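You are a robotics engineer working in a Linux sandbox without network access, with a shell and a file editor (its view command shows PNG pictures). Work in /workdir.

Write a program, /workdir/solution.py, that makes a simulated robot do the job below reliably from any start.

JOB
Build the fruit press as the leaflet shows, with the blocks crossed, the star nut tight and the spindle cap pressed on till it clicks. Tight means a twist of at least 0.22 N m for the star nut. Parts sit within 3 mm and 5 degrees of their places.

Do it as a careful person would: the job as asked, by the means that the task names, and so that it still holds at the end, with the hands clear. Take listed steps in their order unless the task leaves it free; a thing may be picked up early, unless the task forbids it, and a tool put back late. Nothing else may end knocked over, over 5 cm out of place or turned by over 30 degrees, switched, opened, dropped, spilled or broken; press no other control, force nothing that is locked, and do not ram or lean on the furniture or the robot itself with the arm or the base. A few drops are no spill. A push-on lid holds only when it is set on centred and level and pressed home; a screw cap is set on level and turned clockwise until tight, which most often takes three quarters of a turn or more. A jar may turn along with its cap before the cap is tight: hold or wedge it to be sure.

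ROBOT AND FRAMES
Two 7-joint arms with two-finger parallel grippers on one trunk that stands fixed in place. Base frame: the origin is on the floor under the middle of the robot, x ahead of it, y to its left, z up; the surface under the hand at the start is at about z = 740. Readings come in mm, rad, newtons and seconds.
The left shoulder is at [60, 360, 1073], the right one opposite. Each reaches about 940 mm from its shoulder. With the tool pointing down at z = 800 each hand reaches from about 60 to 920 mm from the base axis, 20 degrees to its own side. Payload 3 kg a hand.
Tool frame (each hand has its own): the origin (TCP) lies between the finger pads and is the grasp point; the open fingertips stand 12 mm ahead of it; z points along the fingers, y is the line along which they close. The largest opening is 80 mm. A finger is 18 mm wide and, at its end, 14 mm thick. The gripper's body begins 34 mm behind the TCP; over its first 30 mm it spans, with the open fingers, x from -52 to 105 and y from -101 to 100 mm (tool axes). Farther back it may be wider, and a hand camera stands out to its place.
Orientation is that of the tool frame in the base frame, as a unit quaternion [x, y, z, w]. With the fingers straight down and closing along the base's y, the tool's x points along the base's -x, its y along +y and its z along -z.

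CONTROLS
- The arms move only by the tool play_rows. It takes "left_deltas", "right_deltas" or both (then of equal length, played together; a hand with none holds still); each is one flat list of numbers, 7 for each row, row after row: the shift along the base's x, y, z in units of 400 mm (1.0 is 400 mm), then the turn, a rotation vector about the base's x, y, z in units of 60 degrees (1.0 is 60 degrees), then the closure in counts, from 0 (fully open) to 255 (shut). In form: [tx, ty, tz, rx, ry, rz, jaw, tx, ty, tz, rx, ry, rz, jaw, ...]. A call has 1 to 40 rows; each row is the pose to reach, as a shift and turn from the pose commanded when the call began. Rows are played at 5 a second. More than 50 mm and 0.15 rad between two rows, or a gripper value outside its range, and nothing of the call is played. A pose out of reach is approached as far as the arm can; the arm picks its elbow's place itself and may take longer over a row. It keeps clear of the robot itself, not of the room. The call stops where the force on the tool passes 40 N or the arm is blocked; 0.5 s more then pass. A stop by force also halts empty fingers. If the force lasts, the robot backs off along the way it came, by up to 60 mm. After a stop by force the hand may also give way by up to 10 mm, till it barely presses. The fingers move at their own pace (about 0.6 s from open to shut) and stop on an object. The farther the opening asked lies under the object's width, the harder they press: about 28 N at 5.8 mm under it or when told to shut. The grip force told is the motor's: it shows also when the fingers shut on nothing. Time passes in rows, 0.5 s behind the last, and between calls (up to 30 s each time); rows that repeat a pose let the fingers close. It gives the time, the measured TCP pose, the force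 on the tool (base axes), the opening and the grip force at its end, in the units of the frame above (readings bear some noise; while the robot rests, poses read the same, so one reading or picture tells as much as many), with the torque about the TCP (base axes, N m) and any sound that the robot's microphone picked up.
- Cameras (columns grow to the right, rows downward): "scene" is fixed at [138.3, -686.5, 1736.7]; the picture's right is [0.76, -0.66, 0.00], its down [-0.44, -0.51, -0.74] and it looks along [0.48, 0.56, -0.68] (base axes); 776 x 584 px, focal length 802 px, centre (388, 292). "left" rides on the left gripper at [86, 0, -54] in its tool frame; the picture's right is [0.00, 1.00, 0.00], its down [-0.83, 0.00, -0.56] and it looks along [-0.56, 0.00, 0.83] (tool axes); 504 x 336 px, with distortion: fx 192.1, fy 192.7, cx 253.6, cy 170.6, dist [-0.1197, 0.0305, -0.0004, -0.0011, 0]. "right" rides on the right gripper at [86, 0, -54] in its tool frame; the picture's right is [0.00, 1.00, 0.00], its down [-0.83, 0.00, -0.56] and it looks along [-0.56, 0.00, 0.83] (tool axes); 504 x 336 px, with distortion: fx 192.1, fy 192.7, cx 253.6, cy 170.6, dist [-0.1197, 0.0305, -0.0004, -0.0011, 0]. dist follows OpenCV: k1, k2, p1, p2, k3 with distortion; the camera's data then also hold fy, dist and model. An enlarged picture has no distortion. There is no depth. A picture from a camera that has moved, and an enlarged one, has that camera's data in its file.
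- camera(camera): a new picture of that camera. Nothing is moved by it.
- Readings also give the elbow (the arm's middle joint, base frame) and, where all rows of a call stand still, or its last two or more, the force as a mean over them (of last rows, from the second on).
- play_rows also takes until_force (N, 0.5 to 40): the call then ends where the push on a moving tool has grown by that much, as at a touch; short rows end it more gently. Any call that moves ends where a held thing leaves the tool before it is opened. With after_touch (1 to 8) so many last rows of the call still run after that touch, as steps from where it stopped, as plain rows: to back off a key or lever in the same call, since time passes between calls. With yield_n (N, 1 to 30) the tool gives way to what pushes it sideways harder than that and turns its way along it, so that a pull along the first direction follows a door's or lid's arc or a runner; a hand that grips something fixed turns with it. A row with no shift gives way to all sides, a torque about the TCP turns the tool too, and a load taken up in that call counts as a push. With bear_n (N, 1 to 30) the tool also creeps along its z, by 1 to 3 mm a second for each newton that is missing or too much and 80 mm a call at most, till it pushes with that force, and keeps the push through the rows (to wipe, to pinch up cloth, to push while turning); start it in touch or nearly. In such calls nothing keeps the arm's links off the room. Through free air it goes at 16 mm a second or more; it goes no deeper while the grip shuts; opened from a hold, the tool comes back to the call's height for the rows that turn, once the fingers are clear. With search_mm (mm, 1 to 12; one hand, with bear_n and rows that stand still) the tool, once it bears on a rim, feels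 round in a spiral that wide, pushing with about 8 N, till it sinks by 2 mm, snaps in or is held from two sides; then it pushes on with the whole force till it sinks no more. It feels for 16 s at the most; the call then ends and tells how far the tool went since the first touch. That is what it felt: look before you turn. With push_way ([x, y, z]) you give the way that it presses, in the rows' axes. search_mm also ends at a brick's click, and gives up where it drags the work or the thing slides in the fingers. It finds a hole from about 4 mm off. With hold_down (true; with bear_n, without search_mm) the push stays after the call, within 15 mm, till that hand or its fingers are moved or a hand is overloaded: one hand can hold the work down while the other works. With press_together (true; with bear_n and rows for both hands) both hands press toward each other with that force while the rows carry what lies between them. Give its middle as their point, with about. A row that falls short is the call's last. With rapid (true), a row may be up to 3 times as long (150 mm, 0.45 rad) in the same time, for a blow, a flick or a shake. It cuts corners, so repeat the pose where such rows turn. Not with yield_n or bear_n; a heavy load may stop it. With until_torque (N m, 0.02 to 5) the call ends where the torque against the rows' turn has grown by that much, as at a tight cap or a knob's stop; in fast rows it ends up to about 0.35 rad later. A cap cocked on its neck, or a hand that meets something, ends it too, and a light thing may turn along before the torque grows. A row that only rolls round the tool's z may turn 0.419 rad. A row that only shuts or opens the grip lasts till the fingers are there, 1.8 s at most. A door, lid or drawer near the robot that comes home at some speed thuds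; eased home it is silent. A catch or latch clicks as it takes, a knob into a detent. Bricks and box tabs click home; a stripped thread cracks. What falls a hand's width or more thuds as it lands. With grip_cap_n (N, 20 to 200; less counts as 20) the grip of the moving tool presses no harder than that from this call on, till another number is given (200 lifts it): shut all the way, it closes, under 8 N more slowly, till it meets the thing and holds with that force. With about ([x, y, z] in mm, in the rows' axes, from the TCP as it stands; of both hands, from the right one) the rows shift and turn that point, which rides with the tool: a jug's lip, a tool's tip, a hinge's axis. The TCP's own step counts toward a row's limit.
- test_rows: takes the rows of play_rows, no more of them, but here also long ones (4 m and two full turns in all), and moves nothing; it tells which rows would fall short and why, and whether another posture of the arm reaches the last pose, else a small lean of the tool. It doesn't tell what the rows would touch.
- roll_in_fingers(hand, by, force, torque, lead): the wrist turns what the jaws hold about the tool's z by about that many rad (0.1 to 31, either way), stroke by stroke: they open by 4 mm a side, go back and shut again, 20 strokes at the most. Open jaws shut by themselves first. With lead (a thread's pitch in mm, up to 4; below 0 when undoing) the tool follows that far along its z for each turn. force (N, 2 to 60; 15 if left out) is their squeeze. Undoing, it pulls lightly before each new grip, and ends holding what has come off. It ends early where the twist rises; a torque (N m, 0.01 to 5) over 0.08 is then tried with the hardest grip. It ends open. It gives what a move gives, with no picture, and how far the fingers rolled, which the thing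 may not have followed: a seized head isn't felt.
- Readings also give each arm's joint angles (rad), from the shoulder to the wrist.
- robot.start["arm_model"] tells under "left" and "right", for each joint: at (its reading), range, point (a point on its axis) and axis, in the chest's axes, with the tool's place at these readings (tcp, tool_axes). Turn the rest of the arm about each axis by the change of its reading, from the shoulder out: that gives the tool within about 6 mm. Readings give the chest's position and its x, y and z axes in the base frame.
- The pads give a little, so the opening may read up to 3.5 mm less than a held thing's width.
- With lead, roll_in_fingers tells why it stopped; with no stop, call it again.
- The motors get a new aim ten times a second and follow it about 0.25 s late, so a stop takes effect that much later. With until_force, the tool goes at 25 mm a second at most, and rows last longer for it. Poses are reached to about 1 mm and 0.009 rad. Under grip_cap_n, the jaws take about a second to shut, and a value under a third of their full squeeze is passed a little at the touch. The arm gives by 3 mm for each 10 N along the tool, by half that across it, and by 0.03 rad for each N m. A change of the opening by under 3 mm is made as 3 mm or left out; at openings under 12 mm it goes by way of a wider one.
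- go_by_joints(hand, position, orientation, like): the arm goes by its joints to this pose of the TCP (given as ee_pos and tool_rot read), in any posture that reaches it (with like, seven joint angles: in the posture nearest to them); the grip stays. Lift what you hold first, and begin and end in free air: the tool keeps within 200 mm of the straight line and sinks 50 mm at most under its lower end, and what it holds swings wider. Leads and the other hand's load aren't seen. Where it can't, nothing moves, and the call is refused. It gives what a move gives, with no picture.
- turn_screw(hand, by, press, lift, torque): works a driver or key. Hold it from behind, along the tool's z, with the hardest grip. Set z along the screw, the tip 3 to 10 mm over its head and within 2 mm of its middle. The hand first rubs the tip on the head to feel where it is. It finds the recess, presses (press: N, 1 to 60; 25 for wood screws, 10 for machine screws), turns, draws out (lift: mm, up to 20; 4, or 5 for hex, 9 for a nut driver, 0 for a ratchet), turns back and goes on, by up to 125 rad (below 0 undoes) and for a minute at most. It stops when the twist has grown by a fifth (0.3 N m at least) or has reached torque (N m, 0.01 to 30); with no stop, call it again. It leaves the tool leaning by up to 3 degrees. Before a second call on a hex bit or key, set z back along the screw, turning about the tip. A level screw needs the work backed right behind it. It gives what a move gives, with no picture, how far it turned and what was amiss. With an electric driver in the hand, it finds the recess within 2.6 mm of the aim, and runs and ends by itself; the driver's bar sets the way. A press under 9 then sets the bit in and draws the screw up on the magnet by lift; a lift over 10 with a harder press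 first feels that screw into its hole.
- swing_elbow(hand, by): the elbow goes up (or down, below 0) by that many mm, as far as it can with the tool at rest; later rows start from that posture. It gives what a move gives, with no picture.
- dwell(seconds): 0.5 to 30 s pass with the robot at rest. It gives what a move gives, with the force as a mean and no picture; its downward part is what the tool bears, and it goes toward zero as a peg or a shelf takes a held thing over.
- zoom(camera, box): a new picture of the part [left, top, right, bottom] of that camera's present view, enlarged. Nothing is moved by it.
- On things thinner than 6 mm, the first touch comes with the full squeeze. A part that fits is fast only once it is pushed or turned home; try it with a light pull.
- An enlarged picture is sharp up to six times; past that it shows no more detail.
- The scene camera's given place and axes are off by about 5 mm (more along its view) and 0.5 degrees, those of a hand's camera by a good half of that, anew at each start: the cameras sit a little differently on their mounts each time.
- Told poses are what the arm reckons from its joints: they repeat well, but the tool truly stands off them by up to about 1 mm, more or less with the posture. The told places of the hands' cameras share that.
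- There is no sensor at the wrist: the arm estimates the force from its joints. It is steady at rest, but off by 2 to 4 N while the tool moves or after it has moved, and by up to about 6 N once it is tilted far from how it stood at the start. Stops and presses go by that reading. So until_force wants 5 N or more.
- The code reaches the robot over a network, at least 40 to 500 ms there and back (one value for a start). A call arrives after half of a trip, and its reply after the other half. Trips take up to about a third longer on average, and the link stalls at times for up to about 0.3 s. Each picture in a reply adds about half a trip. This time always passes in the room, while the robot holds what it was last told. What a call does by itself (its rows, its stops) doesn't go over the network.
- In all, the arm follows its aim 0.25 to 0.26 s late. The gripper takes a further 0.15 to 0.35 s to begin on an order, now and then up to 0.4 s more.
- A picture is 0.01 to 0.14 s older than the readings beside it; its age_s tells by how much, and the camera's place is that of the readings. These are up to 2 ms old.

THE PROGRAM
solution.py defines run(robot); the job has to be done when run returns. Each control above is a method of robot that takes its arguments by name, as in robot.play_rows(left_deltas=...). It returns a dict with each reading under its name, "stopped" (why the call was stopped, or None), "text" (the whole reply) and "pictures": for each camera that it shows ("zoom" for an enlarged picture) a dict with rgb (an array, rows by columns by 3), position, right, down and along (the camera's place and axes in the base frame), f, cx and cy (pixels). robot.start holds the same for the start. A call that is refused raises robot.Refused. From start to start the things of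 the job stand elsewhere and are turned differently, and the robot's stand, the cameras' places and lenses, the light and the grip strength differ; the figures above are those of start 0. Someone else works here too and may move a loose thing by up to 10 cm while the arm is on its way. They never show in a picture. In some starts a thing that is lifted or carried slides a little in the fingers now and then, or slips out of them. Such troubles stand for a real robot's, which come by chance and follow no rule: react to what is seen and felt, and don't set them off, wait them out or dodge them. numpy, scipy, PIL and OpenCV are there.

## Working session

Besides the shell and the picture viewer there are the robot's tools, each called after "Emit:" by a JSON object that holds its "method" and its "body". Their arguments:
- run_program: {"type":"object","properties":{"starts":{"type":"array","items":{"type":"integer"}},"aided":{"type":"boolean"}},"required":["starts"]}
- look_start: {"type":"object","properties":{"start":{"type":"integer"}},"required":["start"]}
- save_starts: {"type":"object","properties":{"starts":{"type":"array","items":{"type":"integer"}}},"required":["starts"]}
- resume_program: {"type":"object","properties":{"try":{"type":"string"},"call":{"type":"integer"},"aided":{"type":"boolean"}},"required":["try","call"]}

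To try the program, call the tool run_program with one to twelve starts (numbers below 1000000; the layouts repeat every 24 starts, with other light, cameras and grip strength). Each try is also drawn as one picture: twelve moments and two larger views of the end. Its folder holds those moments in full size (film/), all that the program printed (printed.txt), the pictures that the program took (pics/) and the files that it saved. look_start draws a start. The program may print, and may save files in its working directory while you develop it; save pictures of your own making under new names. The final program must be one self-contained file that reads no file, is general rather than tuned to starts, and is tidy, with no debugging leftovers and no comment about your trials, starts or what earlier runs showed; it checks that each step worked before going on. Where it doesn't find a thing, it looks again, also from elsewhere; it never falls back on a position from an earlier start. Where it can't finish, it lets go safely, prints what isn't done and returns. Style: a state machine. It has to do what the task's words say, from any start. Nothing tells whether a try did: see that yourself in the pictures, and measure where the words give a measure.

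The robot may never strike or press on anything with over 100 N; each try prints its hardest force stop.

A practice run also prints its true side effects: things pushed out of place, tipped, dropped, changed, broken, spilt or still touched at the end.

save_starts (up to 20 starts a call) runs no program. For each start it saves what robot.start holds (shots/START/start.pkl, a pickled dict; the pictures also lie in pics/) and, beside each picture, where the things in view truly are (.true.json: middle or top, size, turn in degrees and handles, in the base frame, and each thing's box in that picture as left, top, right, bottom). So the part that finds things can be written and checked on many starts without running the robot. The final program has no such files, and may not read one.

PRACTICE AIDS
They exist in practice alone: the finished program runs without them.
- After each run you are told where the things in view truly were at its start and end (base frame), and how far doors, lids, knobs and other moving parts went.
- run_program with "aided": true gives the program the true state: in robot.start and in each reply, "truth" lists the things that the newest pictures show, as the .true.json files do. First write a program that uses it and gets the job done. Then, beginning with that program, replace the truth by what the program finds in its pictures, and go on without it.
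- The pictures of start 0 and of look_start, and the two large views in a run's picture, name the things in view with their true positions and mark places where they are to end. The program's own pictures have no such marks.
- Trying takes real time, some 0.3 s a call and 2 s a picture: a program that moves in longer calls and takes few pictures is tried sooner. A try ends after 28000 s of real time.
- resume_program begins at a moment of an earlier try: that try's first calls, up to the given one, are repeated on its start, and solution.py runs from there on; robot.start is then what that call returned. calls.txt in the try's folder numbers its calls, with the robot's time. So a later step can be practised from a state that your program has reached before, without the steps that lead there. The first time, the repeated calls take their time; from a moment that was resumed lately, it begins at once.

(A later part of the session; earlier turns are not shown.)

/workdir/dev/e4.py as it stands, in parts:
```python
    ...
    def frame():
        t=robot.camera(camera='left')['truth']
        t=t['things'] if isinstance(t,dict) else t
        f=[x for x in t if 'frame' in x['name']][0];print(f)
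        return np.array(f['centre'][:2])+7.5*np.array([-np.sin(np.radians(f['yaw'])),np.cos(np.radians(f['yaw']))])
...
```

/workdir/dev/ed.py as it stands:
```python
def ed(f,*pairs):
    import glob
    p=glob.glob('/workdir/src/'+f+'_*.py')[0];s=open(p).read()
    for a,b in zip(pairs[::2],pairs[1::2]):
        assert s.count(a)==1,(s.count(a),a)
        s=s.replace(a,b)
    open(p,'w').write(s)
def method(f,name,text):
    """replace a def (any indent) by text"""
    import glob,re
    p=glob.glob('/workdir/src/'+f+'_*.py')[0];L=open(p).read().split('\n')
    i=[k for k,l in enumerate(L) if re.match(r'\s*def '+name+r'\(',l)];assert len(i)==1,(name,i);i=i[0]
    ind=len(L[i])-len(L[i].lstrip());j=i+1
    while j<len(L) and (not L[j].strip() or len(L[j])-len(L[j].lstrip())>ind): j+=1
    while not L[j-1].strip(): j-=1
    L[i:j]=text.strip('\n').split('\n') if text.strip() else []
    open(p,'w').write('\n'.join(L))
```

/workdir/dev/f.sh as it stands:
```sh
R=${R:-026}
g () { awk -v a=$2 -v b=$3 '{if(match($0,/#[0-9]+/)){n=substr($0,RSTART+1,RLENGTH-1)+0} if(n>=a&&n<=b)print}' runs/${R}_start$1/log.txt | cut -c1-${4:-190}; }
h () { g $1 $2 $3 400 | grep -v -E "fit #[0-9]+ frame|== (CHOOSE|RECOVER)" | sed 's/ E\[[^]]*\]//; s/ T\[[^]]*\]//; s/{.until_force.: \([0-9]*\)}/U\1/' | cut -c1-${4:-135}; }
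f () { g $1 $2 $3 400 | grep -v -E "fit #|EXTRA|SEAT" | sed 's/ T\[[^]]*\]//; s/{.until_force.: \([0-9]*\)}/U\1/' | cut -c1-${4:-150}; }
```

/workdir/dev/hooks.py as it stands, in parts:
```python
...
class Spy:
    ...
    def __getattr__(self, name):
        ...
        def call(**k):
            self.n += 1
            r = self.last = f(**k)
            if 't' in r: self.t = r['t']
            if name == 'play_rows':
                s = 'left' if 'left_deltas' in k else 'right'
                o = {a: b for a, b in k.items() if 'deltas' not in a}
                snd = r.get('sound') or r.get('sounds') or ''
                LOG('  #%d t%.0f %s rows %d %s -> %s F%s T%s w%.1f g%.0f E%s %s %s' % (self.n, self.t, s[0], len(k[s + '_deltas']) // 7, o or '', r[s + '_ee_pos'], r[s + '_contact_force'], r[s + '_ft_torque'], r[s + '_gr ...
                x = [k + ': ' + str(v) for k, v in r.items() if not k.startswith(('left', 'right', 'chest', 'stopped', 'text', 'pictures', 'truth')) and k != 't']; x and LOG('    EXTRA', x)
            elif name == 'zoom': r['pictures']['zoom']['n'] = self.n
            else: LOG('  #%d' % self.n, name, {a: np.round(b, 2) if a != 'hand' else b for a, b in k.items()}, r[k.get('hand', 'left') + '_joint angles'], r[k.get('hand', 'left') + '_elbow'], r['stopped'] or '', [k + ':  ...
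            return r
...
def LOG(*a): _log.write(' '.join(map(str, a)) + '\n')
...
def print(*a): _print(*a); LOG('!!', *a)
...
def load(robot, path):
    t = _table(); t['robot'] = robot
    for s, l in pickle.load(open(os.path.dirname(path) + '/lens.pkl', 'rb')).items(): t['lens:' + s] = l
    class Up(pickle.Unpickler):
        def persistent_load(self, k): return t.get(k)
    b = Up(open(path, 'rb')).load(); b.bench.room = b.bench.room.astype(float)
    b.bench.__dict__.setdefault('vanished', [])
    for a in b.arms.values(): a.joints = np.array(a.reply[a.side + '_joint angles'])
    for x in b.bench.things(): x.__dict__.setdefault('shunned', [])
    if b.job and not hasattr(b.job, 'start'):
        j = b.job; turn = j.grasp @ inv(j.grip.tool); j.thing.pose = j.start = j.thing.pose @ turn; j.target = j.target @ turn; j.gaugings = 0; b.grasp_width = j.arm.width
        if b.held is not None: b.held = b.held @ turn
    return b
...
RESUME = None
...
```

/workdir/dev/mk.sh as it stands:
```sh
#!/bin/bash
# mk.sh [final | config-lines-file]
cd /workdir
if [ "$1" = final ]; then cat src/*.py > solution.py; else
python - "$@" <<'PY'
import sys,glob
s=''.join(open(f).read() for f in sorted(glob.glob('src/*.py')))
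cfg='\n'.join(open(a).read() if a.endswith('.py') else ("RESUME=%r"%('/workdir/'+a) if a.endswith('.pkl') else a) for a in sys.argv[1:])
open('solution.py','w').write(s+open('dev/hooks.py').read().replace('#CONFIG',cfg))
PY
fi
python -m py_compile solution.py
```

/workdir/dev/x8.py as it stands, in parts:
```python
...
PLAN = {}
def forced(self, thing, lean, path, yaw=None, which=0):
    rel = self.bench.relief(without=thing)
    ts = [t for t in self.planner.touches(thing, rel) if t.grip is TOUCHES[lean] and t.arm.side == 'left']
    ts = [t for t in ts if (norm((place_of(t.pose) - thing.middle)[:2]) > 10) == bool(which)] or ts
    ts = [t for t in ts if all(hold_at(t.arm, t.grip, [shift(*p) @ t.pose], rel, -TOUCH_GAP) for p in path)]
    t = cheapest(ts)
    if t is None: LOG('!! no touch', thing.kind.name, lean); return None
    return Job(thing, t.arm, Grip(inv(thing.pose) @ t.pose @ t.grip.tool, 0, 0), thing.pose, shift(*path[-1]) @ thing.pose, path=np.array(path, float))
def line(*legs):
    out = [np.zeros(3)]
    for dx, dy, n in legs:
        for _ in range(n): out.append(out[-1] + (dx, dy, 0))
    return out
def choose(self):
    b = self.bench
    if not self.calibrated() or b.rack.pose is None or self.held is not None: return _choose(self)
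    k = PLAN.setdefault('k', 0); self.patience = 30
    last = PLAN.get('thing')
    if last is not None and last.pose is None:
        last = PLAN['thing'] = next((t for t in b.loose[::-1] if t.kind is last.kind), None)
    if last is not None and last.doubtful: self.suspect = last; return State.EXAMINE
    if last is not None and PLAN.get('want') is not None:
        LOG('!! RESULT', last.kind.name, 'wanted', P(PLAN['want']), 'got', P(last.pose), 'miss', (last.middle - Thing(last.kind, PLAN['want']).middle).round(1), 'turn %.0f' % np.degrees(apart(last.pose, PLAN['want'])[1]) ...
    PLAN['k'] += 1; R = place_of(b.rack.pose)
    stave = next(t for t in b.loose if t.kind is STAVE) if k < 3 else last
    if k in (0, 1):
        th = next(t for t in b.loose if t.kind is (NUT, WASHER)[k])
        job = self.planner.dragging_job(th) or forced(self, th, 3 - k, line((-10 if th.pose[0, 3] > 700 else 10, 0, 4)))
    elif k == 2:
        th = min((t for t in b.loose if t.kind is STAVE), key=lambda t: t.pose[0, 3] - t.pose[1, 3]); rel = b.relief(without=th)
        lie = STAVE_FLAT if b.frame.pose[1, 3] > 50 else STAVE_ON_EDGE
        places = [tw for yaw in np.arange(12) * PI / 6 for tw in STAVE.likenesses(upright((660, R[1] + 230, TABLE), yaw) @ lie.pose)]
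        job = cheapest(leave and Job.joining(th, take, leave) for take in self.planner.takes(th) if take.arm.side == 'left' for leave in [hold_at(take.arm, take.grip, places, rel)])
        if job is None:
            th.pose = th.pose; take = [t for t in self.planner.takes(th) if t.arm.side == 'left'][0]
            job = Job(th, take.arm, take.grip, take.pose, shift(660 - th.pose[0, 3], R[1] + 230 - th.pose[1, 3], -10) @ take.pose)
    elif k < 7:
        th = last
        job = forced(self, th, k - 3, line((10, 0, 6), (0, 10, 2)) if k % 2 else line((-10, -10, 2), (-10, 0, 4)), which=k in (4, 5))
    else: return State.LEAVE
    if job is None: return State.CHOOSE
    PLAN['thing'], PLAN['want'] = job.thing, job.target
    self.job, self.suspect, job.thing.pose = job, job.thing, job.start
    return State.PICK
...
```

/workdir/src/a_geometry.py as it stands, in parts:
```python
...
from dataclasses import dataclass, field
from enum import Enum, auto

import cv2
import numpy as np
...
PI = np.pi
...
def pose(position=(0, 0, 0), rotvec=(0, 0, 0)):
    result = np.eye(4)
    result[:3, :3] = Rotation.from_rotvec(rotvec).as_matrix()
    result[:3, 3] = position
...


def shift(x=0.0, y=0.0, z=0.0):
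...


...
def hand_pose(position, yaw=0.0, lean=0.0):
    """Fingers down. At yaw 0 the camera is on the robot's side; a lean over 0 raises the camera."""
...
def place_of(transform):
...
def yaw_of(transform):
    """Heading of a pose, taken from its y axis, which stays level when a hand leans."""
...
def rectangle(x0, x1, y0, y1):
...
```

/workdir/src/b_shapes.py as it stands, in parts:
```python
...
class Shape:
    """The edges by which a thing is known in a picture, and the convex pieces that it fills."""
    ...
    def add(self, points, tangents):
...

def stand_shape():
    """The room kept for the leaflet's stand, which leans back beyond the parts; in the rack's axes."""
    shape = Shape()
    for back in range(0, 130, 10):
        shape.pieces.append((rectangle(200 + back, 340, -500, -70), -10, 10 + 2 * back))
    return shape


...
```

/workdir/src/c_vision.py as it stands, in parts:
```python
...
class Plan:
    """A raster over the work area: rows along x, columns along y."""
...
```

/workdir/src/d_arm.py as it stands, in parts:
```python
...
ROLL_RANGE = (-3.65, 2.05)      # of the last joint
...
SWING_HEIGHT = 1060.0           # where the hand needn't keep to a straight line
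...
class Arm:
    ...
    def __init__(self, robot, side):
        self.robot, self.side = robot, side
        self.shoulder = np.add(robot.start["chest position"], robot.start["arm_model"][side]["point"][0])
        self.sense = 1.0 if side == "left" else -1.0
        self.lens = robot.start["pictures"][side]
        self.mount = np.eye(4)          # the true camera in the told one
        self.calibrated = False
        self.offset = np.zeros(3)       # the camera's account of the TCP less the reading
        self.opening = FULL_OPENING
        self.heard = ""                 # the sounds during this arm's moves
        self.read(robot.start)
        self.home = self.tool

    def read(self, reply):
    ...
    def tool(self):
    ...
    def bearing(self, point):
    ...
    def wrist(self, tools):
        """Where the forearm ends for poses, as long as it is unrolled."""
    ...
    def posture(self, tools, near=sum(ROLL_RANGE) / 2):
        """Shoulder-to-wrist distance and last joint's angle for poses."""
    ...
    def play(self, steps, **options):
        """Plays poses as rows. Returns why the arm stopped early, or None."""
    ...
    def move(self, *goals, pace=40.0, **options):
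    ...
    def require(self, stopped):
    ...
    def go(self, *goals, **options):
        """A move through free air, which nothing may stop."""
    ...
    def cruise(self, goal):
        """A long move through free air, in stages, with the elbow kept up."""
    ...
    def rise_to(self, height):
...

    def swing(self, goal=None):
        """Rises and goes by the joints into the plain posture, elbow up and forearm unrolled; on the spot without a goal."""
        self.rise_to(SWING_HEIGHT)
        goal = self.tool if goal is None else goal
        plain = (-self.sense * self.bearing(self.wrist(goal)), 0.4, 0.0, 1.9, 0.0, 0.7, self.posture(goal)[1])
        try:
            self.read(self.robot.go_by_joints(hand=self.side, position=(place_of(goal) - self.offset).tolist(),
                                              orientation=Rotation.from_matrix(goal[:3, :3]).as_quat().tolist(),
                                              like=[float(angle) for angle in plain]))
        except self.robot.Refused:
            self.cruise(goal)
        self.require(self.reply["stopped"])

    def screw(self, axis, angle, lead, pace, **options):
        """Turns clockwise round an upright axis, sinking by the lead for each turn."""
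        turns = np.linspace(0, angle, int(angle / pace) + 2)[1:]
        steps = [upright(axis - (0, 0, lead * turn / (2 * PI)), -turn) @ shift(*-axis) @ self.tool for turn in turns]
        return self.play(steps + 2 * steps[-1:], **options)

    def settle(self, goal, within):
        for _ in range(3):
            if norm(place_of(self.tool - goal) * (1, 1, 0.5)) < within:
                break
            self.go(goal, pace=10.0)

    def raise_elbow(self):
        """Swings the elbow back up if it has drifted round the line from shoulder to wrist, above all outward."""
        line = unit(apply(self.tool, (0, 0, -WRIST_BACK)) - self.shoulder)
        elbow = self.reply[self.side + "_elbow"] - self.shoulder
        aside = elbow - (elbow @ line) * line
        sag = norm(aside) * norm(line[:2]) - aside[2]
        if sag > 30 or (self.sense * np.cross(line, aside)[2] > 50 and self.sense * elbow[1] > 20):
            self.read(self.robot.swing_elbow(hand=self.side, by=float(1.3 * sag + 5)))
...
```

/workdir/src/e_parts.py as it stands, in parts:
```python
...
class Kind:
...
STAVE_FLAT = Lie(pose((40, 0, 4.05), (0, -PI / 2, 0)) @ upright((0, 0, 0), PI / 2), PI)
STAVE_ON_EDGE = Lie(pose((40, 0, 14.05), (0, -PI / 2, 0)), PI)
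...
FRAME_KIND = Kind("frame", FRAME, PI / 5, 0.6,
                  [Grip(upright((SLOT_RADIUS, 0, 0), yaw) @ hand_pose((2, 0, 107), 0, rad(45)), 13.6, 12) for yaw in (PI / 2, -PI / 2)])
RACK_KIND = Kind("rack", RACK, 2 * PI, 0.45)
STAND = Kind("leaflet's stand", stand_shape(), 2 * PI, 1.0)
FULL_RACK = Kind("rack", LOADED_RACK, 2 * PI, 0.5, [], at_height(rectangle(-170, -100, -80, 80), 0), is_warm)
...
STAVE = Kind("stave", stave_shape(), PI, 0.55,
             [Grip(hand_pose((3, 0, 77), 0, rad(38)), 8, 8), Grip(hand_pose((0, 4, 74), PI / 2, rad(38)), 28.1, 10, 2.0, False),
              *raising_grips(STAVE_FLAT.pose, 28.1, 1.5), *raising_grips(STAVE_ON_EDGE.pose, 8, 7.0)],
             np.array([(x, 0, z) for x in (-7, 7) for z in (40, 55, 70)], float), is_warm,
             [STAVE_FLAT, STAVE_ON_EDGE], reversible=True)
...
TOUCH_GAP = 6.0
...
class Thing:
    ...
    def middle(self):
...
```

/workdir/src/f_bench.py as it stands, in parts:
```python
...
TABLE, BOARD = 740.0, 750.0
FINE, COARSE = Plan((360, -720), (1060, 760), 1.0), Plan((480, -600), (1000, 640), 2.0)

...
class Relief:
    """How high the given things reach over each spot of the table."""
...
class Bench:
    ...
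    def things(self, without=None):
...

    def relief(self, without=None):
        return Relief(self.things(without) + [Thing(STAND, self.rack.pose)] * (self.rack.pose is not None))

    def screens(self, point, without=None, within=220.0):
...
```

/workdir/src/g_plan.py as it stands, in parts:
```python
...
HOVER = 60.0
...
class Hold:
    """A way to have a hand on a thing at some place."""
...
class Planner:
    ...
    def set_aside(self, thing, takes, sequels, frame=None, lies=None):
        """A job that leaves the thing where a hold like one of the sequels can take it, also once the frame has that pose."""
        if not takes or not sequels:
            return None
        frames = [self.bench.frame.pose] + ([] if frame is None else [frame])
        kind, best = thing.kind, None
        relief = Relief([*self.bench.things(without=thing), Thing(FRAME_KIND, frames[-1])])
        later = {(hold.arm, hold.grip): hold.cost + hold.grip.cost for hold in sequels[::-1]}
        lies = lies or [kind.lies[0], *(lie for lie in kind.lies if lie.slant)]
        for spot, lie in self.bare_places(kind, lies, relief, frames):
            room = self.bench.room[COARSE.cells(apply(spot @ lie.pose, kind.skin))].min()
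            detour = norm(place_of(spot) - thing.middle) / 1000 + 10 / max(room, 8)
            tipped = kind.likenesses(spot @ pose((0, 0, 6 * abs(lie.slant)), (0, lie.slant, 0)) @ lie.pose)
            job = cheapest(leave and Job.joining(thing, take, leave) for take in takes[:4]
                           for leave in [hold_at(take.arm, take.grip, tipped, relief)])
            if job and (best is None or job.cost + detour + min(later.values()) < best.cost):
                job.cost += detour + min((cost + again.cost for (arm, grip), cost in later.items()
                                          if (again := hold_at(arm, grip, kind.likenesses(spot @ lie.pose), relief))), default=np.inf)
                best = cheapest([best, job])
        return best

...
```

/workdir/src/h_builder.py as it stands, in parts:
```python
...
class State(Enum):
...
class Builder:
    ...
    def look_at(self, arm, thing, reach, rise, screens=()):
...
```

```bash
cd /workdir/dev; export OMP_NUM_THREADS=1 OPENBLAS_NUM_THREADS=1; python - <<'E'
from ed import *
method('b','stand_shape','''
def surroundings_shape():
    """The room kept for the wall beside the rack and for the leaflet, which leans back beyond the parts; in the rack's axes."""
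    shape = Shape()
    shape.pieces.append((rectangle(-300, 340, 375, 700), -10, 300))
    for back in range(0, 130, 10):
        shape.pieces.append((rectangle(200 + back, 340, -500, -70), -10, 10 + 2 * back))
    return shape
''')
ed('e','''STAND = Kind("leaflet's stand", stand_shape(), 2 * PI, 1.0)''','''SURROUNDINGS = Kind("surroundings", surroundings_shape(), 2 * PI, 1.0)''')
ed('f','Thing(STAND,','Thing(SURROUNDINGS,','Plan((360, -720), (1060, 760), 1.0)','Plan((360, -720), (1060, 860), 1.0)')
ed('f','''    def relief(self, without=None):
        return Relief(self.things(without) + [Thing(SURROUNDINGS, self.rack.pose)] * (self.rack.pose is not None))
''','''    def relief(self, without=None, besides=()):
        surroundings = [] if self.rack.pose is None else [Thing(SURROUNDINGS, self.rack.pose)]
        return Relief([*self.things(without), *besides, *surroundings])
''')
ed('g','''Relief([*self.bench.things(without=thing), Thing(FRAME_KIND, frames[-1])])''','''self.bench.relief(without=thing, besides=[Thing(FRAME_KIND, frames[-1])])''')
ed('d','''        goal = self.tool if goal is None else goal
        plain = (-self.sense * self.bearing(self.wrist(goal)), 0.4, 0.0, 1.9, 0.0, 0.7, self.posture(goal)[1])
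        try:
            self.read(self.robot.go_by_joints(hand=self.side, position=(place_of(goal) - self.offset).tolist(),
                                              orientation=Rotation.from_matrix(goal[:3, :3]).as_quat().tolist(),
                                              like=[float(angle) for angle in plain]))
        except self.robot.Refused:
            self.cruise(goal)
        self.require(self.reply["stopped"])
''','''        plumb = hand_pose(place_of(self.tool), yaw_of(self.tool))
        for end in (self.tool, plumb, self.rest) if goal is None else (goal,):
            plain = (-self.sense * self.bearing(self.wrist(end)), 0.4, 0.0, 1.9, 0.0, 0.7, self.posture(end)[1])
            try:
                self.read(self.robot.go_by_joints(hand=self.side, position=(place_of(end) - self.offset).tolist(),
                                                  orientation=Rotation.from_matrix(end[:3, :3]).as_quat().tolist(),
                                                  like=[float(angle) for angle in plain]))
                return self.require(self.reply["stopped"])
            except self.robot.Refused:
                continue
        return self.cruise(plumb if goal is None else goal)
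''')
s=open('hooks.py').read()
s=s.replace("""            r = self.last = f(**k)
""","""            try: r = self.last = f(**k)
            except self.Refused as e:
                self.n -= 1; LOG('!! REFUSED', name, str(e)[:400], {a: np.round(b, 2) for a, b in k.items() if a in ('position', 'orientation')}); raise
""")
open('hooks.py','w').write(s)
s=open('x8.py').read()
a=s.index("        places = [tw"); b=s.index("    elif k < 7:")
s=s[:a]+"""        turning = [Hold(0.0, arm, grip, None) for arm in self.planner.arms[:1] for grip in STAVE.grips]
        takes = [t for t in self.planner.takes(th, STAVE.grips[2:]) if t.arm.side == 'left']
        job = self.planner.set_aside(th, takes, turning, lies=[lie])
"""+s[b:]
s=s.replace("lie = STAVE_FLAT if b.frame.pose[1, 3] > 50 else STAVE_ON_EDGE","lie = STAVE_FLAT if b.frame.pose[1, 3] > 50 else STAVE_ON_EDGE")
s=s.replace("""        th = last
""","""        th = last
        if abs(th.pose[2, 2]) > 0.5: return State.LEAVE
""").replace("line((10, 0, 6), (0, 10, 2)) if k % 2 else line((-10, -10, 2), (-10, 0, 4))","line((0, 10 * s, 5), (-10, 10 * s, 1)) if k % 2 else line((0, 10 * s, 5), (10, 10 * s, 1))").replace("        job = forced(self, th, k - 3","        s = 1 if th.middle[1] < R[1] else -1\n        job = forced(self, th, k - 3")
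s=s.replace("if k in (0, 1):","if k in (0, 1):\n        return State.CHOOSE")
open('x8.py','w').write(s)
E
./mk.sh dev/x8.py; (timeout 550 python p1.py 029 > /tmp/p1c.txt 2>&1 &) ; timeout 550 python p1.py 033 > /tmp/p1d.txt 2>&1; sleep 10; for x in "a c" "b d"; do set -- $x; diff <(grep -v START /tmp/p1$1.txt | sed 's/\[[0-9]*s\]//g' | tr ' ' '\n') <(grep -v START /tmp/p1$2.txt | sed 's/\[[0-9]*s\]//g'| tr ' ' '\n') | grep '^[<>]' | tr '\n' ' '; echo; done; grep -c START /tmp/p1[cd].txt; grep -E "NONE|Error" /tmp/p1[cd].txt
```

```text
< stL13:4.4DRAG->(901.8 < 237.3 > stL13:2.9DRAG->(892.6 > 227.9 < stL6:1.4->(660.0 > stL6:1.5->(660.0 
/tmp/p1c.txt:12
/tmp/p1d.txt:12
```

Emit:
{"method": "run_program", "body": {"starts": [55,59]}}

```text
start 55: the program ran to its end; ended at 811 s after 324 calls; force stops 0; side effects: none; picture: runs/035_start55/film.png
truly, at the start (base frame, mm): fruit press frame middle [735.0, 60.0, 833.0], turned -90.0 degrees; press stave middle [820.0, 440.0, 790.0], turned 0.0 degrees; press stave middle [820.0, 390.0, 790.0], turned 0.0 degrees; press stave middle [820.0, 340.0, 790.0], turned 0.0 degrees; press stave middle [820.0, 290.0, 790.0], turned 0.0 degrees; press stave middle [820.0, 240.0, 790.0], turned 0.0 degrees; press stave middle [745.0, 440.0, 790.0], turned 0.0 degrees; press stave middle [745.0, 390.0, 790.0], turned 0.0 degrees; press stave middle [745.0, 340.0, 790.0], turned 0.0 degrees; press stave middle [745.0, 290.0, 790.0], turned 0.0 degrees; press stave middle [745.0, 240.0, 790.0], turned 0.0 degrees; drain plate middle [801.0, -148.0, 753.0], turned -90.0 degrees; half plate middle [830.0, -275.0, 767.0], turned -90.0 degrees; press block middle [701.0, -148.0, 753.0], turned -90.0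 degrees; half plate middle [750.0, -275.0, 767.0], turned -90.0 degrees; press block middle [636.0, -148.0, 753.0], turned -90.0 degrees
truly, at the end (base frame, mm): fruit press frame middle [735.0, 60.0, 833.0], turned -90.0 degrees; press stave middle [820.0, 440.0, 790.0], turned 0.0 degrees; press stave middle [820.0, 390.0, 790.0], turned 0.0 degrees; press stave middle [820.0, 340.0, 790.0], turned 0.0 degrees; press stave middle [820.0, 290.0, 790.0], turned 0.0 degrees; press stave middle [820.0, 240.0, 790.0], turned 0.0 degrees; press stave middle [666.0, 357.0, 754.0], turned -180.0 degrees; press stave middle [745.0, 390.0, 790.0], turned 0.0 degrees; press stave middle [745.0, 340.0, 790.0], turned 0.0 degrees; press stave middle [745.0, 290.0, 790.0], turned 0.0 degrees; press stave middle [745.0, 240.0, 790.0], turned 0.0 degrees; drain plate middle [801.0, -148.0, 753.0], turned -90.0 degrees; half plate middle [830.0, -275.0, 767.0], turned -90.0 degrees; press block middle [701.0, -148.0, 753.0], turned -90.0 degrees; half plate middle [750.0, -275.0, 767.0], turned -90.0 degrees; press block middle [636.0, -148.0, 753.0], turned -90.0 degrees
examine: the stave is not there
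pick: the hand met something on its way to the stave
examine: the stave is not there
Not done: 1 x drain plate not in place; 2 x half plate not in place; 10 x stave not in place; 2 x block not in place; 1 x washer not in place; 1 x star nut not in place; 1 x spindle cap not in place; the star nut is not tight; the cap has not clicked
built 0 calls 324 t 811.2

start 59: the program ran to its end; ended at 304 s after 230 calls; force stops 0; side effects: press stave6 is still touched; picture: runs/035_start59/film.png
truly, at the start (base frame, mm): fruit press frame middle [745.0, 46.0, 833.0], turned -95.0 degrees; press stave middle [788.0, 445.0, 790.0], turned 2.0 degrees; press stave middle [790.0, 395.0, 790.0], turned 2.0 degrees; press stave middle [792.0, 345.0, 790.0], turned 2.0 degrees; press stave middle [793.0, 295.0, 790.0], turned 2.0 degrees; press stave middle [795.0, 245.0, 790.0], turned 2.0 degrees; press stave middle [713.0, 442.0, 790.0], turned 2.0 degrees; press stave middle [715.0, 392.0, 790.0], turned 2.0 degrees; press stave middle [717.0, 342.0, 790.0], turned 2.0 degrees; press stave middle [719.0, 292.0, 790.0], turned 2.0 degrees; press stave middle [720.0, 242.0, 790.0], turned 2.0 degrees; drain plate middle [817.0, -149.0, 753.0], turned -89.0 degrees; half plate middle [849.0, -275.0, 767.0], turned -89.0 degrees; press block middle [717.0, -151.0, 753.0], turned -89.0 degrees; half plate middle [769.0, -277.0, 767.0], turned -89.0 degrees; press block middle [652.0, -152.0, 753.0], turned -89.0 degrees
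truly, at the end (base frame, mm): fruit press frame middle [745.0, 46.0, 833.0], turned -95.0 degrees; press stave middle [788.0, 445.0, 790.0], turned 2.0 degrees; press stave middle [790.0, 395.0, 790.0], turned 2.0 degrees; press stave middle [792.0, 345.0, 790.0], turned 2.0 degrees; press stave middle [793.0, 295.0, 790.0], turned 2.0 degrees; press stave middle [795.0, 245.0, 790.0], turned 2.0 degrees; press stave middle [709.0, 442.0, 1031.0], turned 3.0 degrees; press stave middle [715.0, 392.0, 790.0], turned 2.0 degrees; press stave middle [717.0, 342.0, 790.0], turned 2.0 degrees; press stave middle [719.0, 292.0, 790.0], turned 2.0 degrees; press stave middle [720.0, 242.0, 790.0], turned 2.0 degrees; drain plate middle [817.0, -149.0, 753.0], turned -89.0 degrees; half plate middle [849.0, -275.0, 767.0], turned -89.0 degrees; press block middle [717.0, -151.0, 753.0], turned -89.0 degrees; half plate middle [769.0, -277.0, 767.0], turned -89.0 degrees; press block middle [652.0, -152.0, 753.0], turned -89.0 degrees
set_down: the left arm stopped on its way: it fell short
gauge: the left arm stopped on its way: it fell short
gauge: the left arm stopped on its way: it fell short
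set_down: the left arm stopped on its way: it fell short
set_down: the left arm stopped on its way: it fell short
set_down: the left arm stopped on its way: it fell short
set_down: the left arm stopped on its way: it fell short
set_down: the left arm stopped on its way: it fell short
set_down: the left arm stopped on its way: it fell short
set_down: the left arm stopped on its way: it fell short
set_down: the left arm stopped on its way: it fell short
set_down: the left arm stopped on its way: it fell short
set_down: the left arm stopped on its way: it fell short
set_down: the left arm stopped on its way: it fell short
set_down: the left arm stopped on its way: it fell short
set_down: the left arm stopped on its way: it fell short
set_down: the left arm stopped on its way: it fell short
set_down: the left arm stopped on its way: it fell short
set_down: the left arm stopped on its way: it fell short
set_down: the left arm stopped on its way: it fell short
set_down: the left arm stopped on its way: it fell short
set_down: the left arm stopped on its way: it fell short
set_down: the left arm stopped on its way: it fell short
set_down: the left arm stopped on its way: it fell short
set_down: the left arm stopped on its way: it fell short
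set_down: the left arm stopped on its way: it fell short
set_down: the left arm stopped on its way: it fell short
set_down: the left arm stopped on its way: it fell short
set_down: the left arm stopped on its way: it fell short
set_down: the left arm stopped on its way: it fell short
set_down: the left arm stopped on its way: it fell short
set_down: the left arm stopped on its way: it fell short
set_down: the left arm stopped on its way: it fell short
set_down: the left arm stopped on its way: it fell short
set_down: the left arm stopped on its way: it fell short
set_down: the left arm stopped on its way: it fell short
set_down: the left arm stopped on its way: it fell short
set_down: the left arm stopped on its way: it fell short
Not done: 1 x drain plate not in place; 2 x half plate not in place; 10 x stave not in place; 2 x block not in place; 1 x washer not in place; 1 x star nut not in place; 1 x spindle cap not in place; the star nut is not tight; the cap has not clicked
built 0 calls 116 t 304.4
```

```bash
cd /workdir; R=035; . dev/f.sh; grep REFUSED runs/035_start59/log.txt | head -4 | cut -c1-520; grep -E "RESULT|no touch|== PICK" runs/035*/log.txt | cut -c17-260; f 55 100 330 170 | grep -A4 "== DRAG" | sed 's/ E\[[^]]*\]//'
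```

```text
!! REFUSED go_by_joints it found no way there; nothing moved {'position': array([ 703.7,  441.8, 1060.3]), 'orientation': array([-0.02,  0.92,  0.01,  0.38])}
!! REFUSED go_by_joints it found no way there; nothing moved {'position': array([ 703.7,  441.8, 1060.3]), 'orientation': array([-0.02,  1.  ,  0.  ,  0.  ])}
!! REFUSED go_by_joints it found no way there; nothing moved {'position': array([ 430.36,  419.22, 1060.06]), 'orientation': array([ 0.71,  0.71, -0.  ,  0.  ])}
!! REFUSED go_by_joints it found no way there; nothing moved {'position': array([ 703.3,  440.8, 1060.5]), 'orientation': array([-0.02,  0.95,  0.01,  0.33])}
/log.txt:== PICK #68 t188 cpu97 stave left grip 3 (745.1 438.9 750.0|0.0 -0.0 -179.9) -> (660.0 340.0 754.0|-90.0 0.0 -0.0) cost 4.8
/log.txt:!! RESULT stave wanted (660.0 340.0 754.0|-90.0 0.0 -0.0) got (663.9 340.5 753.9|-90.0 0.1 -0.1) miss [ 4.   0.5 -0.2] turn 0
/log.txt:== PICK #96 t230 cpu99 stave left grip 6 (663.9 340.5 753.9|-90.0 0.1 -0.1) -> (653.9 280.5 753.9|-90.0 0.1 -0.1) cost 0.0
/log.txt:!! RESULT stave wanted (653.9 280.5 753.9|-90.0 0.1 -0.1) got (659.2 393.8 755.0|4.9 -125.3 124.8) miss [ 5.2 33.3  0.9] turn 180
/log.txt:== PICK #170 t397 cpu235 stave left grip 6 (659.2 393.8 755.0|4.9 -125.3 124.8) -> (669.2 333.8 755.0|4.9 -125.3 124.8) cost 0.0
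/log.txt:!! RESULT stave wanted (669.2 333.8 755.0|4.9 -125.3 124.8) got (660.6 393.9 754.6|5.9 -125.0 124.7) miss [-8.4 60.1 -0.3] turn 1
/log.txt:== PICK #223 t537 cpu368 stave left grip 6 (660.6 393.9 754.6|5.9 -125.0 124.7) -> (650.6 333.9 754.6|5.9 -125.0 124.7) cost 0.0
/log.txt:!! RESULT stave wanted (650.6 333.9 754.6|5.9 -125.0 124.7) got (662.4 369.4 753.2|2.7 -126.0 127.0) miss [11.9 35.5 -1. ] turn 3
/log.txt:== PICK #296 t719 cpu519 stave left grip 6 (662.4 369.4 753.2|2.7 -126.0 127.0) -> (672.4 429.4 753.2|2.7 -126.0 127.0) cost 0.0
/log.txt:!! RESULT stave wanted (672.4 429.4 753.2|2.7 -126.0 127.0) got (666.9 402.5 755.5|15.9 -119.7 119.4) miss [ -5.6 -26.9   1.8] turn 13
/log.txt:== PICK #62 t171 cpu92 stave left grip 5 (713.1 441.4 750.0|0.0 -0.0 -177.9) -> (585.4 580.0 756.0|110.4 -29.6 110.4) cost 5.4
== DRAG #106 t255 cpu109
  #107 t257 l rows 11 U7 -> [662.3, 381.6, 773.4] F[-0.5, 1.6, 1.2] w0.0 g18 Q[-0.1  0.6  0.1  2.1  1.2  0.3 -2. ] row 8 (left hand): the force on the t
  #108 t261 l rows 17  -> [651.9, 320.8, 779.0] F[-0.5, 0.9, 0.0] w0.0 g19 Q[-0.1  0.6  0.2  2.1  1.3  0.2 -1.9]  
  #109 t263 l rows 6  -> [651.9, 321.1, 839.2] F[-1.2, 0.8, 0.3] w0.0 g19 Q[-0.   0.5  0.1  2.2  1.1  0.3 -1.7]  
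== CHOOSE #109 t263 cpu109
--
== DRAG #233 t578 cpu377
  #234 t581 l rows 11 U7 -> [647.6, 379.3, 772.8] F[-0.4, 1.1, 1.9] w0.0 g20 Q[ 0.2  0.6 -0.2  2.2 -0.7  0.2 -1.7] row 7 (left hand): the force on the t
  #235 t584 l rows 17  -> [636.8, 319.2, 778.4] F[-1.0, -0.1, 1.4] w0.0 g19 Q[ 0.3  0.6 -0.2  2.2 -0.7  0.2 -1.6]  
  #236 t586 l rows 6  -> [636.6, 319.8, 838.7] F[-0.9, 0.5, 0.4] w0.0 g19 Q[ 0.2  0.4 -0.2  2.2 -0.6  0.3 -1.7]  
== CHOOSE #236 t586 cpu377
--
== DRAG #305 t756 cpu524
  #306 t758 l rows 11 U7 -> [661.0, 328.4, 773.3] F[-2.4, 1.7, 2.3] w0.0 g18 Q[ 0.3  0.7 -0.3  2.  -2.2  0.2 -0.5] row 9 (left hand): the force on the t
  #307 t762 l rows 17  -> [670.9, 388.4, 779.3] F[-2.1, 1.2, 1.9] w0.0 g17 Q[ 0.2  0.7 -0.2  1.9 -2.4  0.1 -0.4]  
  #308 t764 l rows 6  -> [670.6, 388.1, 839.9] F[-1.8, 0.7, 1.8] w0.0 g18 Q[ 0.3  0.6 -0.4  2.  -2.2  0.  -0.6]  
== CHOOSE #308 t764 cpu524
```

```bash
cd /workdir/dev; export OMP_NUM_THREADS=1 OPENBLAS_NUM_THREADS=1; python - <<'E'
import pickle
m=pickle.load(open('../shots/0/start.pkl','rb'))['arm_model']['left']
for k,v in m.items(): print(k,v)
from ed import *
method('d','swing','''
    def swing(self, goal=None):
        """Rises and goes by the joints into the plain posture, elbow up and forearm unrolled; on the spot without a goal."""
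        self.rise_to(SWING_HEIGHT)
        end = self.tool if goal is None else goal
        plain = (-self.sense * self.bearing(self.wrist(end)), 0.4, 0.0, 1.9, 0.0, 0.7, self.posture(end)[1])
        try:
            self.read(self.robot.go_by_joints(hand=self.side, position=(place_of(end) - self.offset).tolist(),
                                              orientation=Rotation.from_matrix(end[:3, :3]).as_quat().tolist(),
                                              like=[float(angle) for angle in plain]))
            self.require(self.reply["stopped"])
        except self.robot.Refused:
            self.unroll()
            self.cruise(end)

    def unroll(self):
        """Bends the wrist and steers it round the forearm, with the TCP at rest, till the forearm is right side up."""
        for _ in range(16):
            forearm, bend, roll = self.joints[4:]
            if abs(forearm) < 0.5:
                return
            back = -0.45 * np.sign(forearm) * (bend > 0.2)
            changes = back, np.clip(0.5 - bend, -0.3, 0.3) / 1.5, np.clip(roll - back, *ROLL_RANGE) - roll
            axes = [turn[:3, :3] @ axis for turn, axis in zip(self.link_turns(), self.model["axis"])][4:]
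            self.play([pose(place_of(self.tool), share * np.dot(changes, axes)) @ shift(*-place_of(self.tool)) @ self.tool
                       for share in (0.25, 0.5, 0.75, 1, 1)])

    def link_turns(self):
        """How far each link has turned from the arm model's posture."""
        changes = (self.joints - self.model["at"])[:, None] * self.model["axis"]
        return accumulate((pose(rotvec=change) for change in changes), np.matmul)
''')
ed('d','''        self.shoulder = np.add(robot.start["chest position"], robot.start["arm_model"][side]["point"][0])
''','''        self.model = robot.start["arm_model"][side]
        self.shoulder = np.add(robot.start["chest position"], self.model["point"][0])
''')
ed('a','from enum import Enum, auto\n','from enum import Enum, auto\nfrom itertools import accumulate\n')
s=open('hooks.py').read()
s=s.replace("    for a in b.arms.values(): a.joints = np.array(a.reply[a.side + '_joint angles'])\n","    for a in b.arms.values(): a.joints = np.array(a.reply[a.side + '_joint angles']); a.__dict__.setdefault('model', pickle.load(open('/workdir/shots/0/start.pkl', 'rb'))['arm_model'][a.side])\n")
open('hooks.py','w').write(s)
s=open('x8.py').read()
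s+='''
if RESUME: PLAN['k'] = 3
_drag = Builder.drag
def drag(self):
    arm, thing, path = self.job.arm, self.job.thing, self.job.path
    mode = PLAN['n'] = PLAN.get('n', -1) + 1
    arm.move(shift(z=-TOUCH_GAP - 8) @ arm.tool, pace=1.5, until_force=7)
    start = arm.tool; depth = (4, 0, 6, 0, 4, 2)[mode]
    LOG('!! MODE', mode, depth)
    opts = {} if depth else dict(bear_n=10, push_way=[0, 0, -1]) if mode == 1 else dict(bear_n=10)
    for i in range(len(path) - 1):
        if not depth: start[2, 3] = arm.tool[2, 3]
        arm.play([shift(*way - (0, 0, depth)) @ start for way in np.linspace(path[i], path[i + 1], 4)], **opts)
    arm.go(shift(z=HOVER) @ arm.tool, pace=15.0)
    thing.pose = shift(*path[-1] * 0.7) @ thing.pose
    self.look_at(arm, thing, 30, 2)
    return State.CHOOSE
Builder.drag = drag
'''
s=s.replace("    last = PLAN.get('thing')\n","    if RESUME and 'thing' not in PLAN: PLAN['thing'] = self.job.thing\n    last = PLAN.get('thing')\n").replace("elif k < 7:","elif k < 9:").replace("forced(self, th, k - 3,","forced(self, th, (2, 2, 2, 2, 3, 1)[k - 3],").replace("which=k in (4, 5)","which=0")
open('x8.py','w').write(s)
E
ls ../runs/035_start59/st | sed -n 12,20p; ls ../runs/035_start55/st | sed -n 10,22p; ./mk.sh runs/035_start59/st/0076_set_down.pkl dev/x8.py
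```

```text
at [-0.2234, -0.40527, 0.04869, 2.55359, 0.02077, 0.9917, -0.19513]
range [[-2.86234, 2.86234], [-1.72788, 1.72788], [-2.86234, 2.86234], [0.10472, 3.03687], [-2.86234, 2.86234], [-0.57596, 3.12414], [-3.64774, 2.07694]]
point [[60.0, 360.0, 0.0], [60.0, 360.0, 0.0], [-61.5, 332.4, 290.4], [13.3, 345.3, 322.9], [373.7, 413.1, 182.2], [373.7, 413.1, 182.2], [460.2, 429.9, 75.3]]
axis [[0.0, 0.0, -1.0], [-0.2215, 0.9752, 0.0], [0.3844, 0.0873, -0.919], [-0.1776, 0.9839, 0.0192], [-0.8224, -0.1591, 0.5462], [-0.1888, 0.982, 0.0018], [-0.0009, -0.002, 1.0]]
slides [False, False, False, False, False, False, False]
tcp [460.3, 430.1, -24.7]
tool_axes [[-1.0, 0.0052, -0.0009], [0.0052, 1.0, 0.002], [0.0009, 0.002, -1.0]]
0081_choose.pkl
0081_recover.pkl
0081_set_down.pkl
0082_choose.pkl
0082_recover.pkl
0082_set_down.pkl
0083_choose.pkl
0083_recover.pkl
0083_set_down.pkl
0106_drag.pkl
0109_choose.pkl
0109_examine.pkl
0120_recover.pkl
0122_survey.pkl
0159_choose.pkl
0159_examine.pkl
0170_choose.pkl
0170_pick.pkl
0173_recover.pkl
0175_survey.pkl
0212_choose.pkl
0212_examine.pkl
```

Emit:
{"method": "resume_program", "body": {"try": "035_start59", "call": 76}}

```text
start 59: the program crashed; ended at 214 s after 0 calls; force stops 0; side effects: press stave6 is still touched; picture: runs/036_start59/film.png
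truly, at the start (base frame, mm): fruit press frame middle [745.0, 46.0, 833.0], turned -95.0 degrees; press stave middle [788.0, 445.0, 790.0], turned 2.0 degrees; press stave middle [790.0, 395.0, 790.0], turned 2.0 degrees; press stave middle [792.0, 345.0, 790.0], turned 2.0 degrees; press stave middle [793.0, 295.0, 790.0], turned 2.0 degrees; press stave middle [795.0, 245.0, 790.0], turned 2.0 degrees; press stave middle [713.0, 442.0, 790.0], turned 2.0 degrees; press stave middle [715.0, 392.0, 790.0], turned 2.0 degrees; press stave middle [717.0, 342.0, 790.0], turned 2.0 degrees; press stave middle [719.0, 292.0, 790.0], turned 2.0 degrees; press stave middle [720.0, 242.0, 790.0], turned 2.0 degrees; drain plate middle [817.0, -149.0, 753.0], turned -89.0 degrees; half plate middle [849.0, -275.0, 767.0], turned -89.0 degrees; press block middle [717.0, -151.0, 753.0], turned -89.0 degrees; half plate middle [769.0, -277.0, 767.0], turned -89.0 degrees; press block middle [652.0, -152.0, 753.0], turned -89.0 degrees
truly, at the end (base frame, mm): fruit press frame middle [745.0, 46.0, 833.0], turned -95.0 degrees; press stave middle [788.0, 445.0, 790.0], turned 2.0 degrees; press stave middle [790.0, 395.0, 790.0], turned 2.0 degrees; press stave middle [792.0, 345.0, 790.0], turned 2.0 degrees; press stave middle [793.0, 295.0, 790.0], turned 2.0 degrees; press stave middle [795.0, 245.0, 790.0], turned 2.0 degrees; press stave middle [713.0, 442.0, 790.0], turned 3.0 degrees; press stave middle [715.0, 392.0, 790.0], turned 2.0 degrees; press stave middle [717.0, 342.0, 790.0], turned 2.0 degrees; press stave middle [719.0, 292.0, 790.0], turned 2.0 degrees; press stave middle [720.0, 242.0, 790.0], turned 2.0 degrees; drain plate middle [817.0,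 -149.0, 753.0], turned -89.0 degrees; half plate middle [849.0, -275.0, 767.0], turned -89.0 degrees; press block middle [717.0, -151.0, 753.0], turned -89.0 degrees; half plate middle [769.0, -277.0, 767.0], turned -89.0 degrees; press block middle [652.0, -152.0, 753.0], turned -89.0 degrees
Traceback (most recent call last):
  File "solution.py", line 2363, in run
    b = load(spy, RESUME); spy.n = int(os.path.basename(RESUME)[:4])
  File "solution.py", line 2213, in load
    b = Up(open(path, 'rb')).load(); b.bench.room = b.bench.room.astype(float)
           ~~~~^^^^^^^^^^^^
FileNotFoundError: [Errno 2] No such file or directory: '/workdir/runs/035_start59/st/0076_set_down.pkl'
```

```bash
cd /workdir; ls runs/035_start59/st | head -12; R=035; . dev/f.sh; f 59 62 80 200 | sed 's/ F\[[^]]*\]//' | head -24
```

```text
0000_survey.pkl
0016_calibrate.pkl
0031_calibrate.pkl
0048_survey.pkl
0062_choose.pkl
0062_pick.pkl
0077_set_down.pkl
0079_gauge.pkl
0079_recover.pkl
0080_gauge.pkl
0080_recover.pkl
0081_choose.pkl
== CHOOSE #62 t171 cpu89
== CHOOSE #62 t171 cpu89
== CHOOSE #62 t171 cpu89
== PICK #62 t171 cpu92 stave left grip 5 (713.1 441.4 750.0|0.0 -0.0 -177.9) -> (585.4 580.0 756.0|110.4 -29.6 110.4) cost 5.4
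  #63 t193 r rows 2  -> [594.3, -355.1, 1060.4] w79.9 g0 E[  78 -372 1399] Q[ 0.2 -0.2 -0.2  2.6 -0.2  0.2 -3. ]  
  #64 go_by_joints {'hand': 'right', 'position': array([ 430.12, -418.66, 1060.08]), 'orientation': array([-0.71,  0.71,  0.  ,  0.  ]), 'like': array([-0.16,  0.4 ,  0.  ,  1.9 ,  0.  ,  0.7 , -1.73]
  #65 t198 l rows 8  -> [567.9, 430.1, 968.7] w20.2 g0 E[ 133  374 1391] Q[-0.1 -0.  -0.1  2.4  0.6  0.6 -1.4]  
  #66 t201 l rows 8  -> [706.2, 440.8, 878.3] w20.2 g0 E[ 292  349 1303] Q[ 0.1  0.5 -0.2  1.9  2.4  0.1 -2.4]  
  #68 t203 l rows 4 U10 -> [704.3, 440.6, 867.2] w20.2 g0 E[ 296  345 1298] Q[ 0.1  0.6 -0.2  1.9  2.5  0.1 -2.4]  
  #70 t205 l rows 2  -> [703.7, 440.6, 867.2] w20.2 g0 E[ 296  344 1299] Q[ 0.1  0.6 -0.2  1.9  2.5  0.1 -2.4]  
  #71 t208 l rows 14 U8 -> [703.6, 441.4, 818.4] w20.2 g0 E[ 317  336 1273] Q[ 0.2  0.7 -0.2  1.9  2.6  0.2 -2.5]  
  #73 t210 l rows 2  -> [703.6, 441.4, 818.5] w20.2 g0 E[ 317  336 1273] Q[ 0.2  0.7 -0.2  1.9  2.6  0.2 -2.5]  
  #74 t211 l rows 2  -> [703.2, 440.0, 817.5] w20.2 g0 E[ 318  334 1272] Q[ 0.2  0.7 -0.3  1.9  2.6  0.2 -2.5]  
  #75 t212 l rows 2  -> [703.7, 441.2, 818.6] w20.2 g0 E[ 317  337 1273] Q[ 0.2  0.7 -0.2  1.9  2.6  0.2 -2.5]  
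  #76 t214 l rows 3  -> [703.7, 441.2, 818.6] w7.6 g24 E[ 317  337 1273] Q[ 0.2  0.7 -0.2  1.9  2.6  0.2 -2.5]  
  #77 t216 l rows 5  -> [703.7, 441.2, 844.5] w7.6 g24 E[ 306  341 1287] Q[ 0.2  0.6 -0.2  1.9  2.5  0.1 -2.4]  
== SET_DOWN #77 t216 cpu93
  #78 t219 l rows 10  -> [703.7, 441.8, 1060.3] w7.6 g24 E[ 230  456 1335] Q[-0.9  0.5  1.   1.8  2.2 -0.5 -2.4]  
!! REFUSED go_by_joints it found no way there; nothing moved {'position': array([ 703.7,  441.8, 1060.3]), 'orientation': array([-0.02,  0.92,  0.01,  0.38])}
!! REFUSED go_by_joints it found no way there; nothing moved {'position': array([ 703.7,  441.8, 1060.3]), 'orientation': array([-0.02,  1.  ,  0.  ,  0.  ])}
!! REFUSED go_by_joints it found no way there; nothing moved {'position': array([ 430.36,  419.22, 1060.06]), 'orientation': array([ 0.71,  0.71, -0.  ,  0.  ])}
  #79 t221 l rows 8  -> [703.3, 440.8, 1060.5] w7.6 g24 E[ 255  420 1328] Q[-0.5  0.4  0.5  1.5  2.9 -0.6 -3. ]  
!! set_down: the left arm stopped on its way: it fell short
== RECOVER #79 t221 cpu93
```

```bash
cd /workdir; dev/mk.sh runs/035_start59/st/0077_set_down.pkl dev/x8.py
```

```text
(no output)
```

Emit:
{"method": "resume_program", "body": {"try": "035_start59", "call": 77}}

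```text
start 59: the program ran to its end; ended at 653 s after 203 calls; force stops 6, the hardest at 40 N; side effects: none; picture: runs/037_start59/film.png
truly, at the start (base frame, mm): fruit press frame middle [745.0, 46.0, 833.0], turned -95.0 degrees; press stave middle [788.0, 445.0, 790.0], turned 2.0 degrees; press stave middle [790.0, 395.0, 790.0], turned 2.0 degrees; press stave middle [792.0, 345.0, 790.0], turned 2.0 degrees; press stave middle [793.0, 295.0, 790.0], turned 2.0 degrees; press stave middle [795.0, 245.0, 790.0], turned 2.0 degrees; press stave middle [713.0, 442.0, 790.0], turned 2.0 degrees; press stave middle [715.0, 392.0, 790.0], turned 2.0 degrees; press stave middle [717.0, 342.0, 790.0], turned 2.0 degrees; press stave middle [719.0, 292.0, 790.0], turned 2.0 degrees; press stave middle [720.0, 242.0, 790.0], turned 2.0 degrees; drain plate middle [817.0, -149.0, 753.0], turned -89.0 degrees; half plate middle [849.0, -275.0, 767.0], turned -89.0 degrees; press block middle [717.0, -151.0, 753.0], turned -89.0 degrees; half plate middle [769.0, -277.0, 767.0], turned -89.0 degrees; press block middle [652.0, -152.0, 753.0], turned -89.0 degrees
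truly, at the end (base frame, mm): fruit press frame middle [745.0, 46.0, 833.0], turned -95.0 degrees; press stave middle [779.0, 393.0, 790.0], turned 15.0 degrees; press stave middle [792.0, 345.0, 790.0], turned 15.0 degrees; press stave middle [805.0, 296.0, 790.0], turned 15.0 degrees; press stave middle [818.0, 248.0, 790.0], turned 15.0 degrees; press stave middle [831.0, 200.0, 790.0], turned 15.0 degrees; press stave middle [612.0, 416.0, 744.0], turned 77.0 degrees; press stave middle [720.0, 325.0, 790.0], turned 15.0 degrees; press stave middle [732.0, 277.0, 790.0], turned 15.0 degrees; press stave middle [745.0, 229.0, 790.0], turned 15.0 degrees; press stave middle [757.0, 180.0, 790.0], turned 15.0 degrees; drain plate middle [817.0, -149.0, 753.0], turned -89.0 degrees; half plate middle [849.0, -275.0, 767.0], turned -89.0 degrees; press block middle [717.0, -151.0, 753.0], turned -89.0 degrees; half plate middle [769.0, -277.0, 767.0], turned -89.0 degrees; press block middle [652.0, -152.0, 753.0], turned -89.0 degrees
pick: the stave doesn't show where it was
examine: the stave is not there
Not done: 1 x drain plate not in place; 2 x half plate not in place; 10 x stave not in place; 2 x block not in place; 1 x washer not in place; 1 x star nut not in place; 1 x spindle cap not in place; the star nut is not tight; the cap has not clicked
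built 0 calls 279 t 653.0
```

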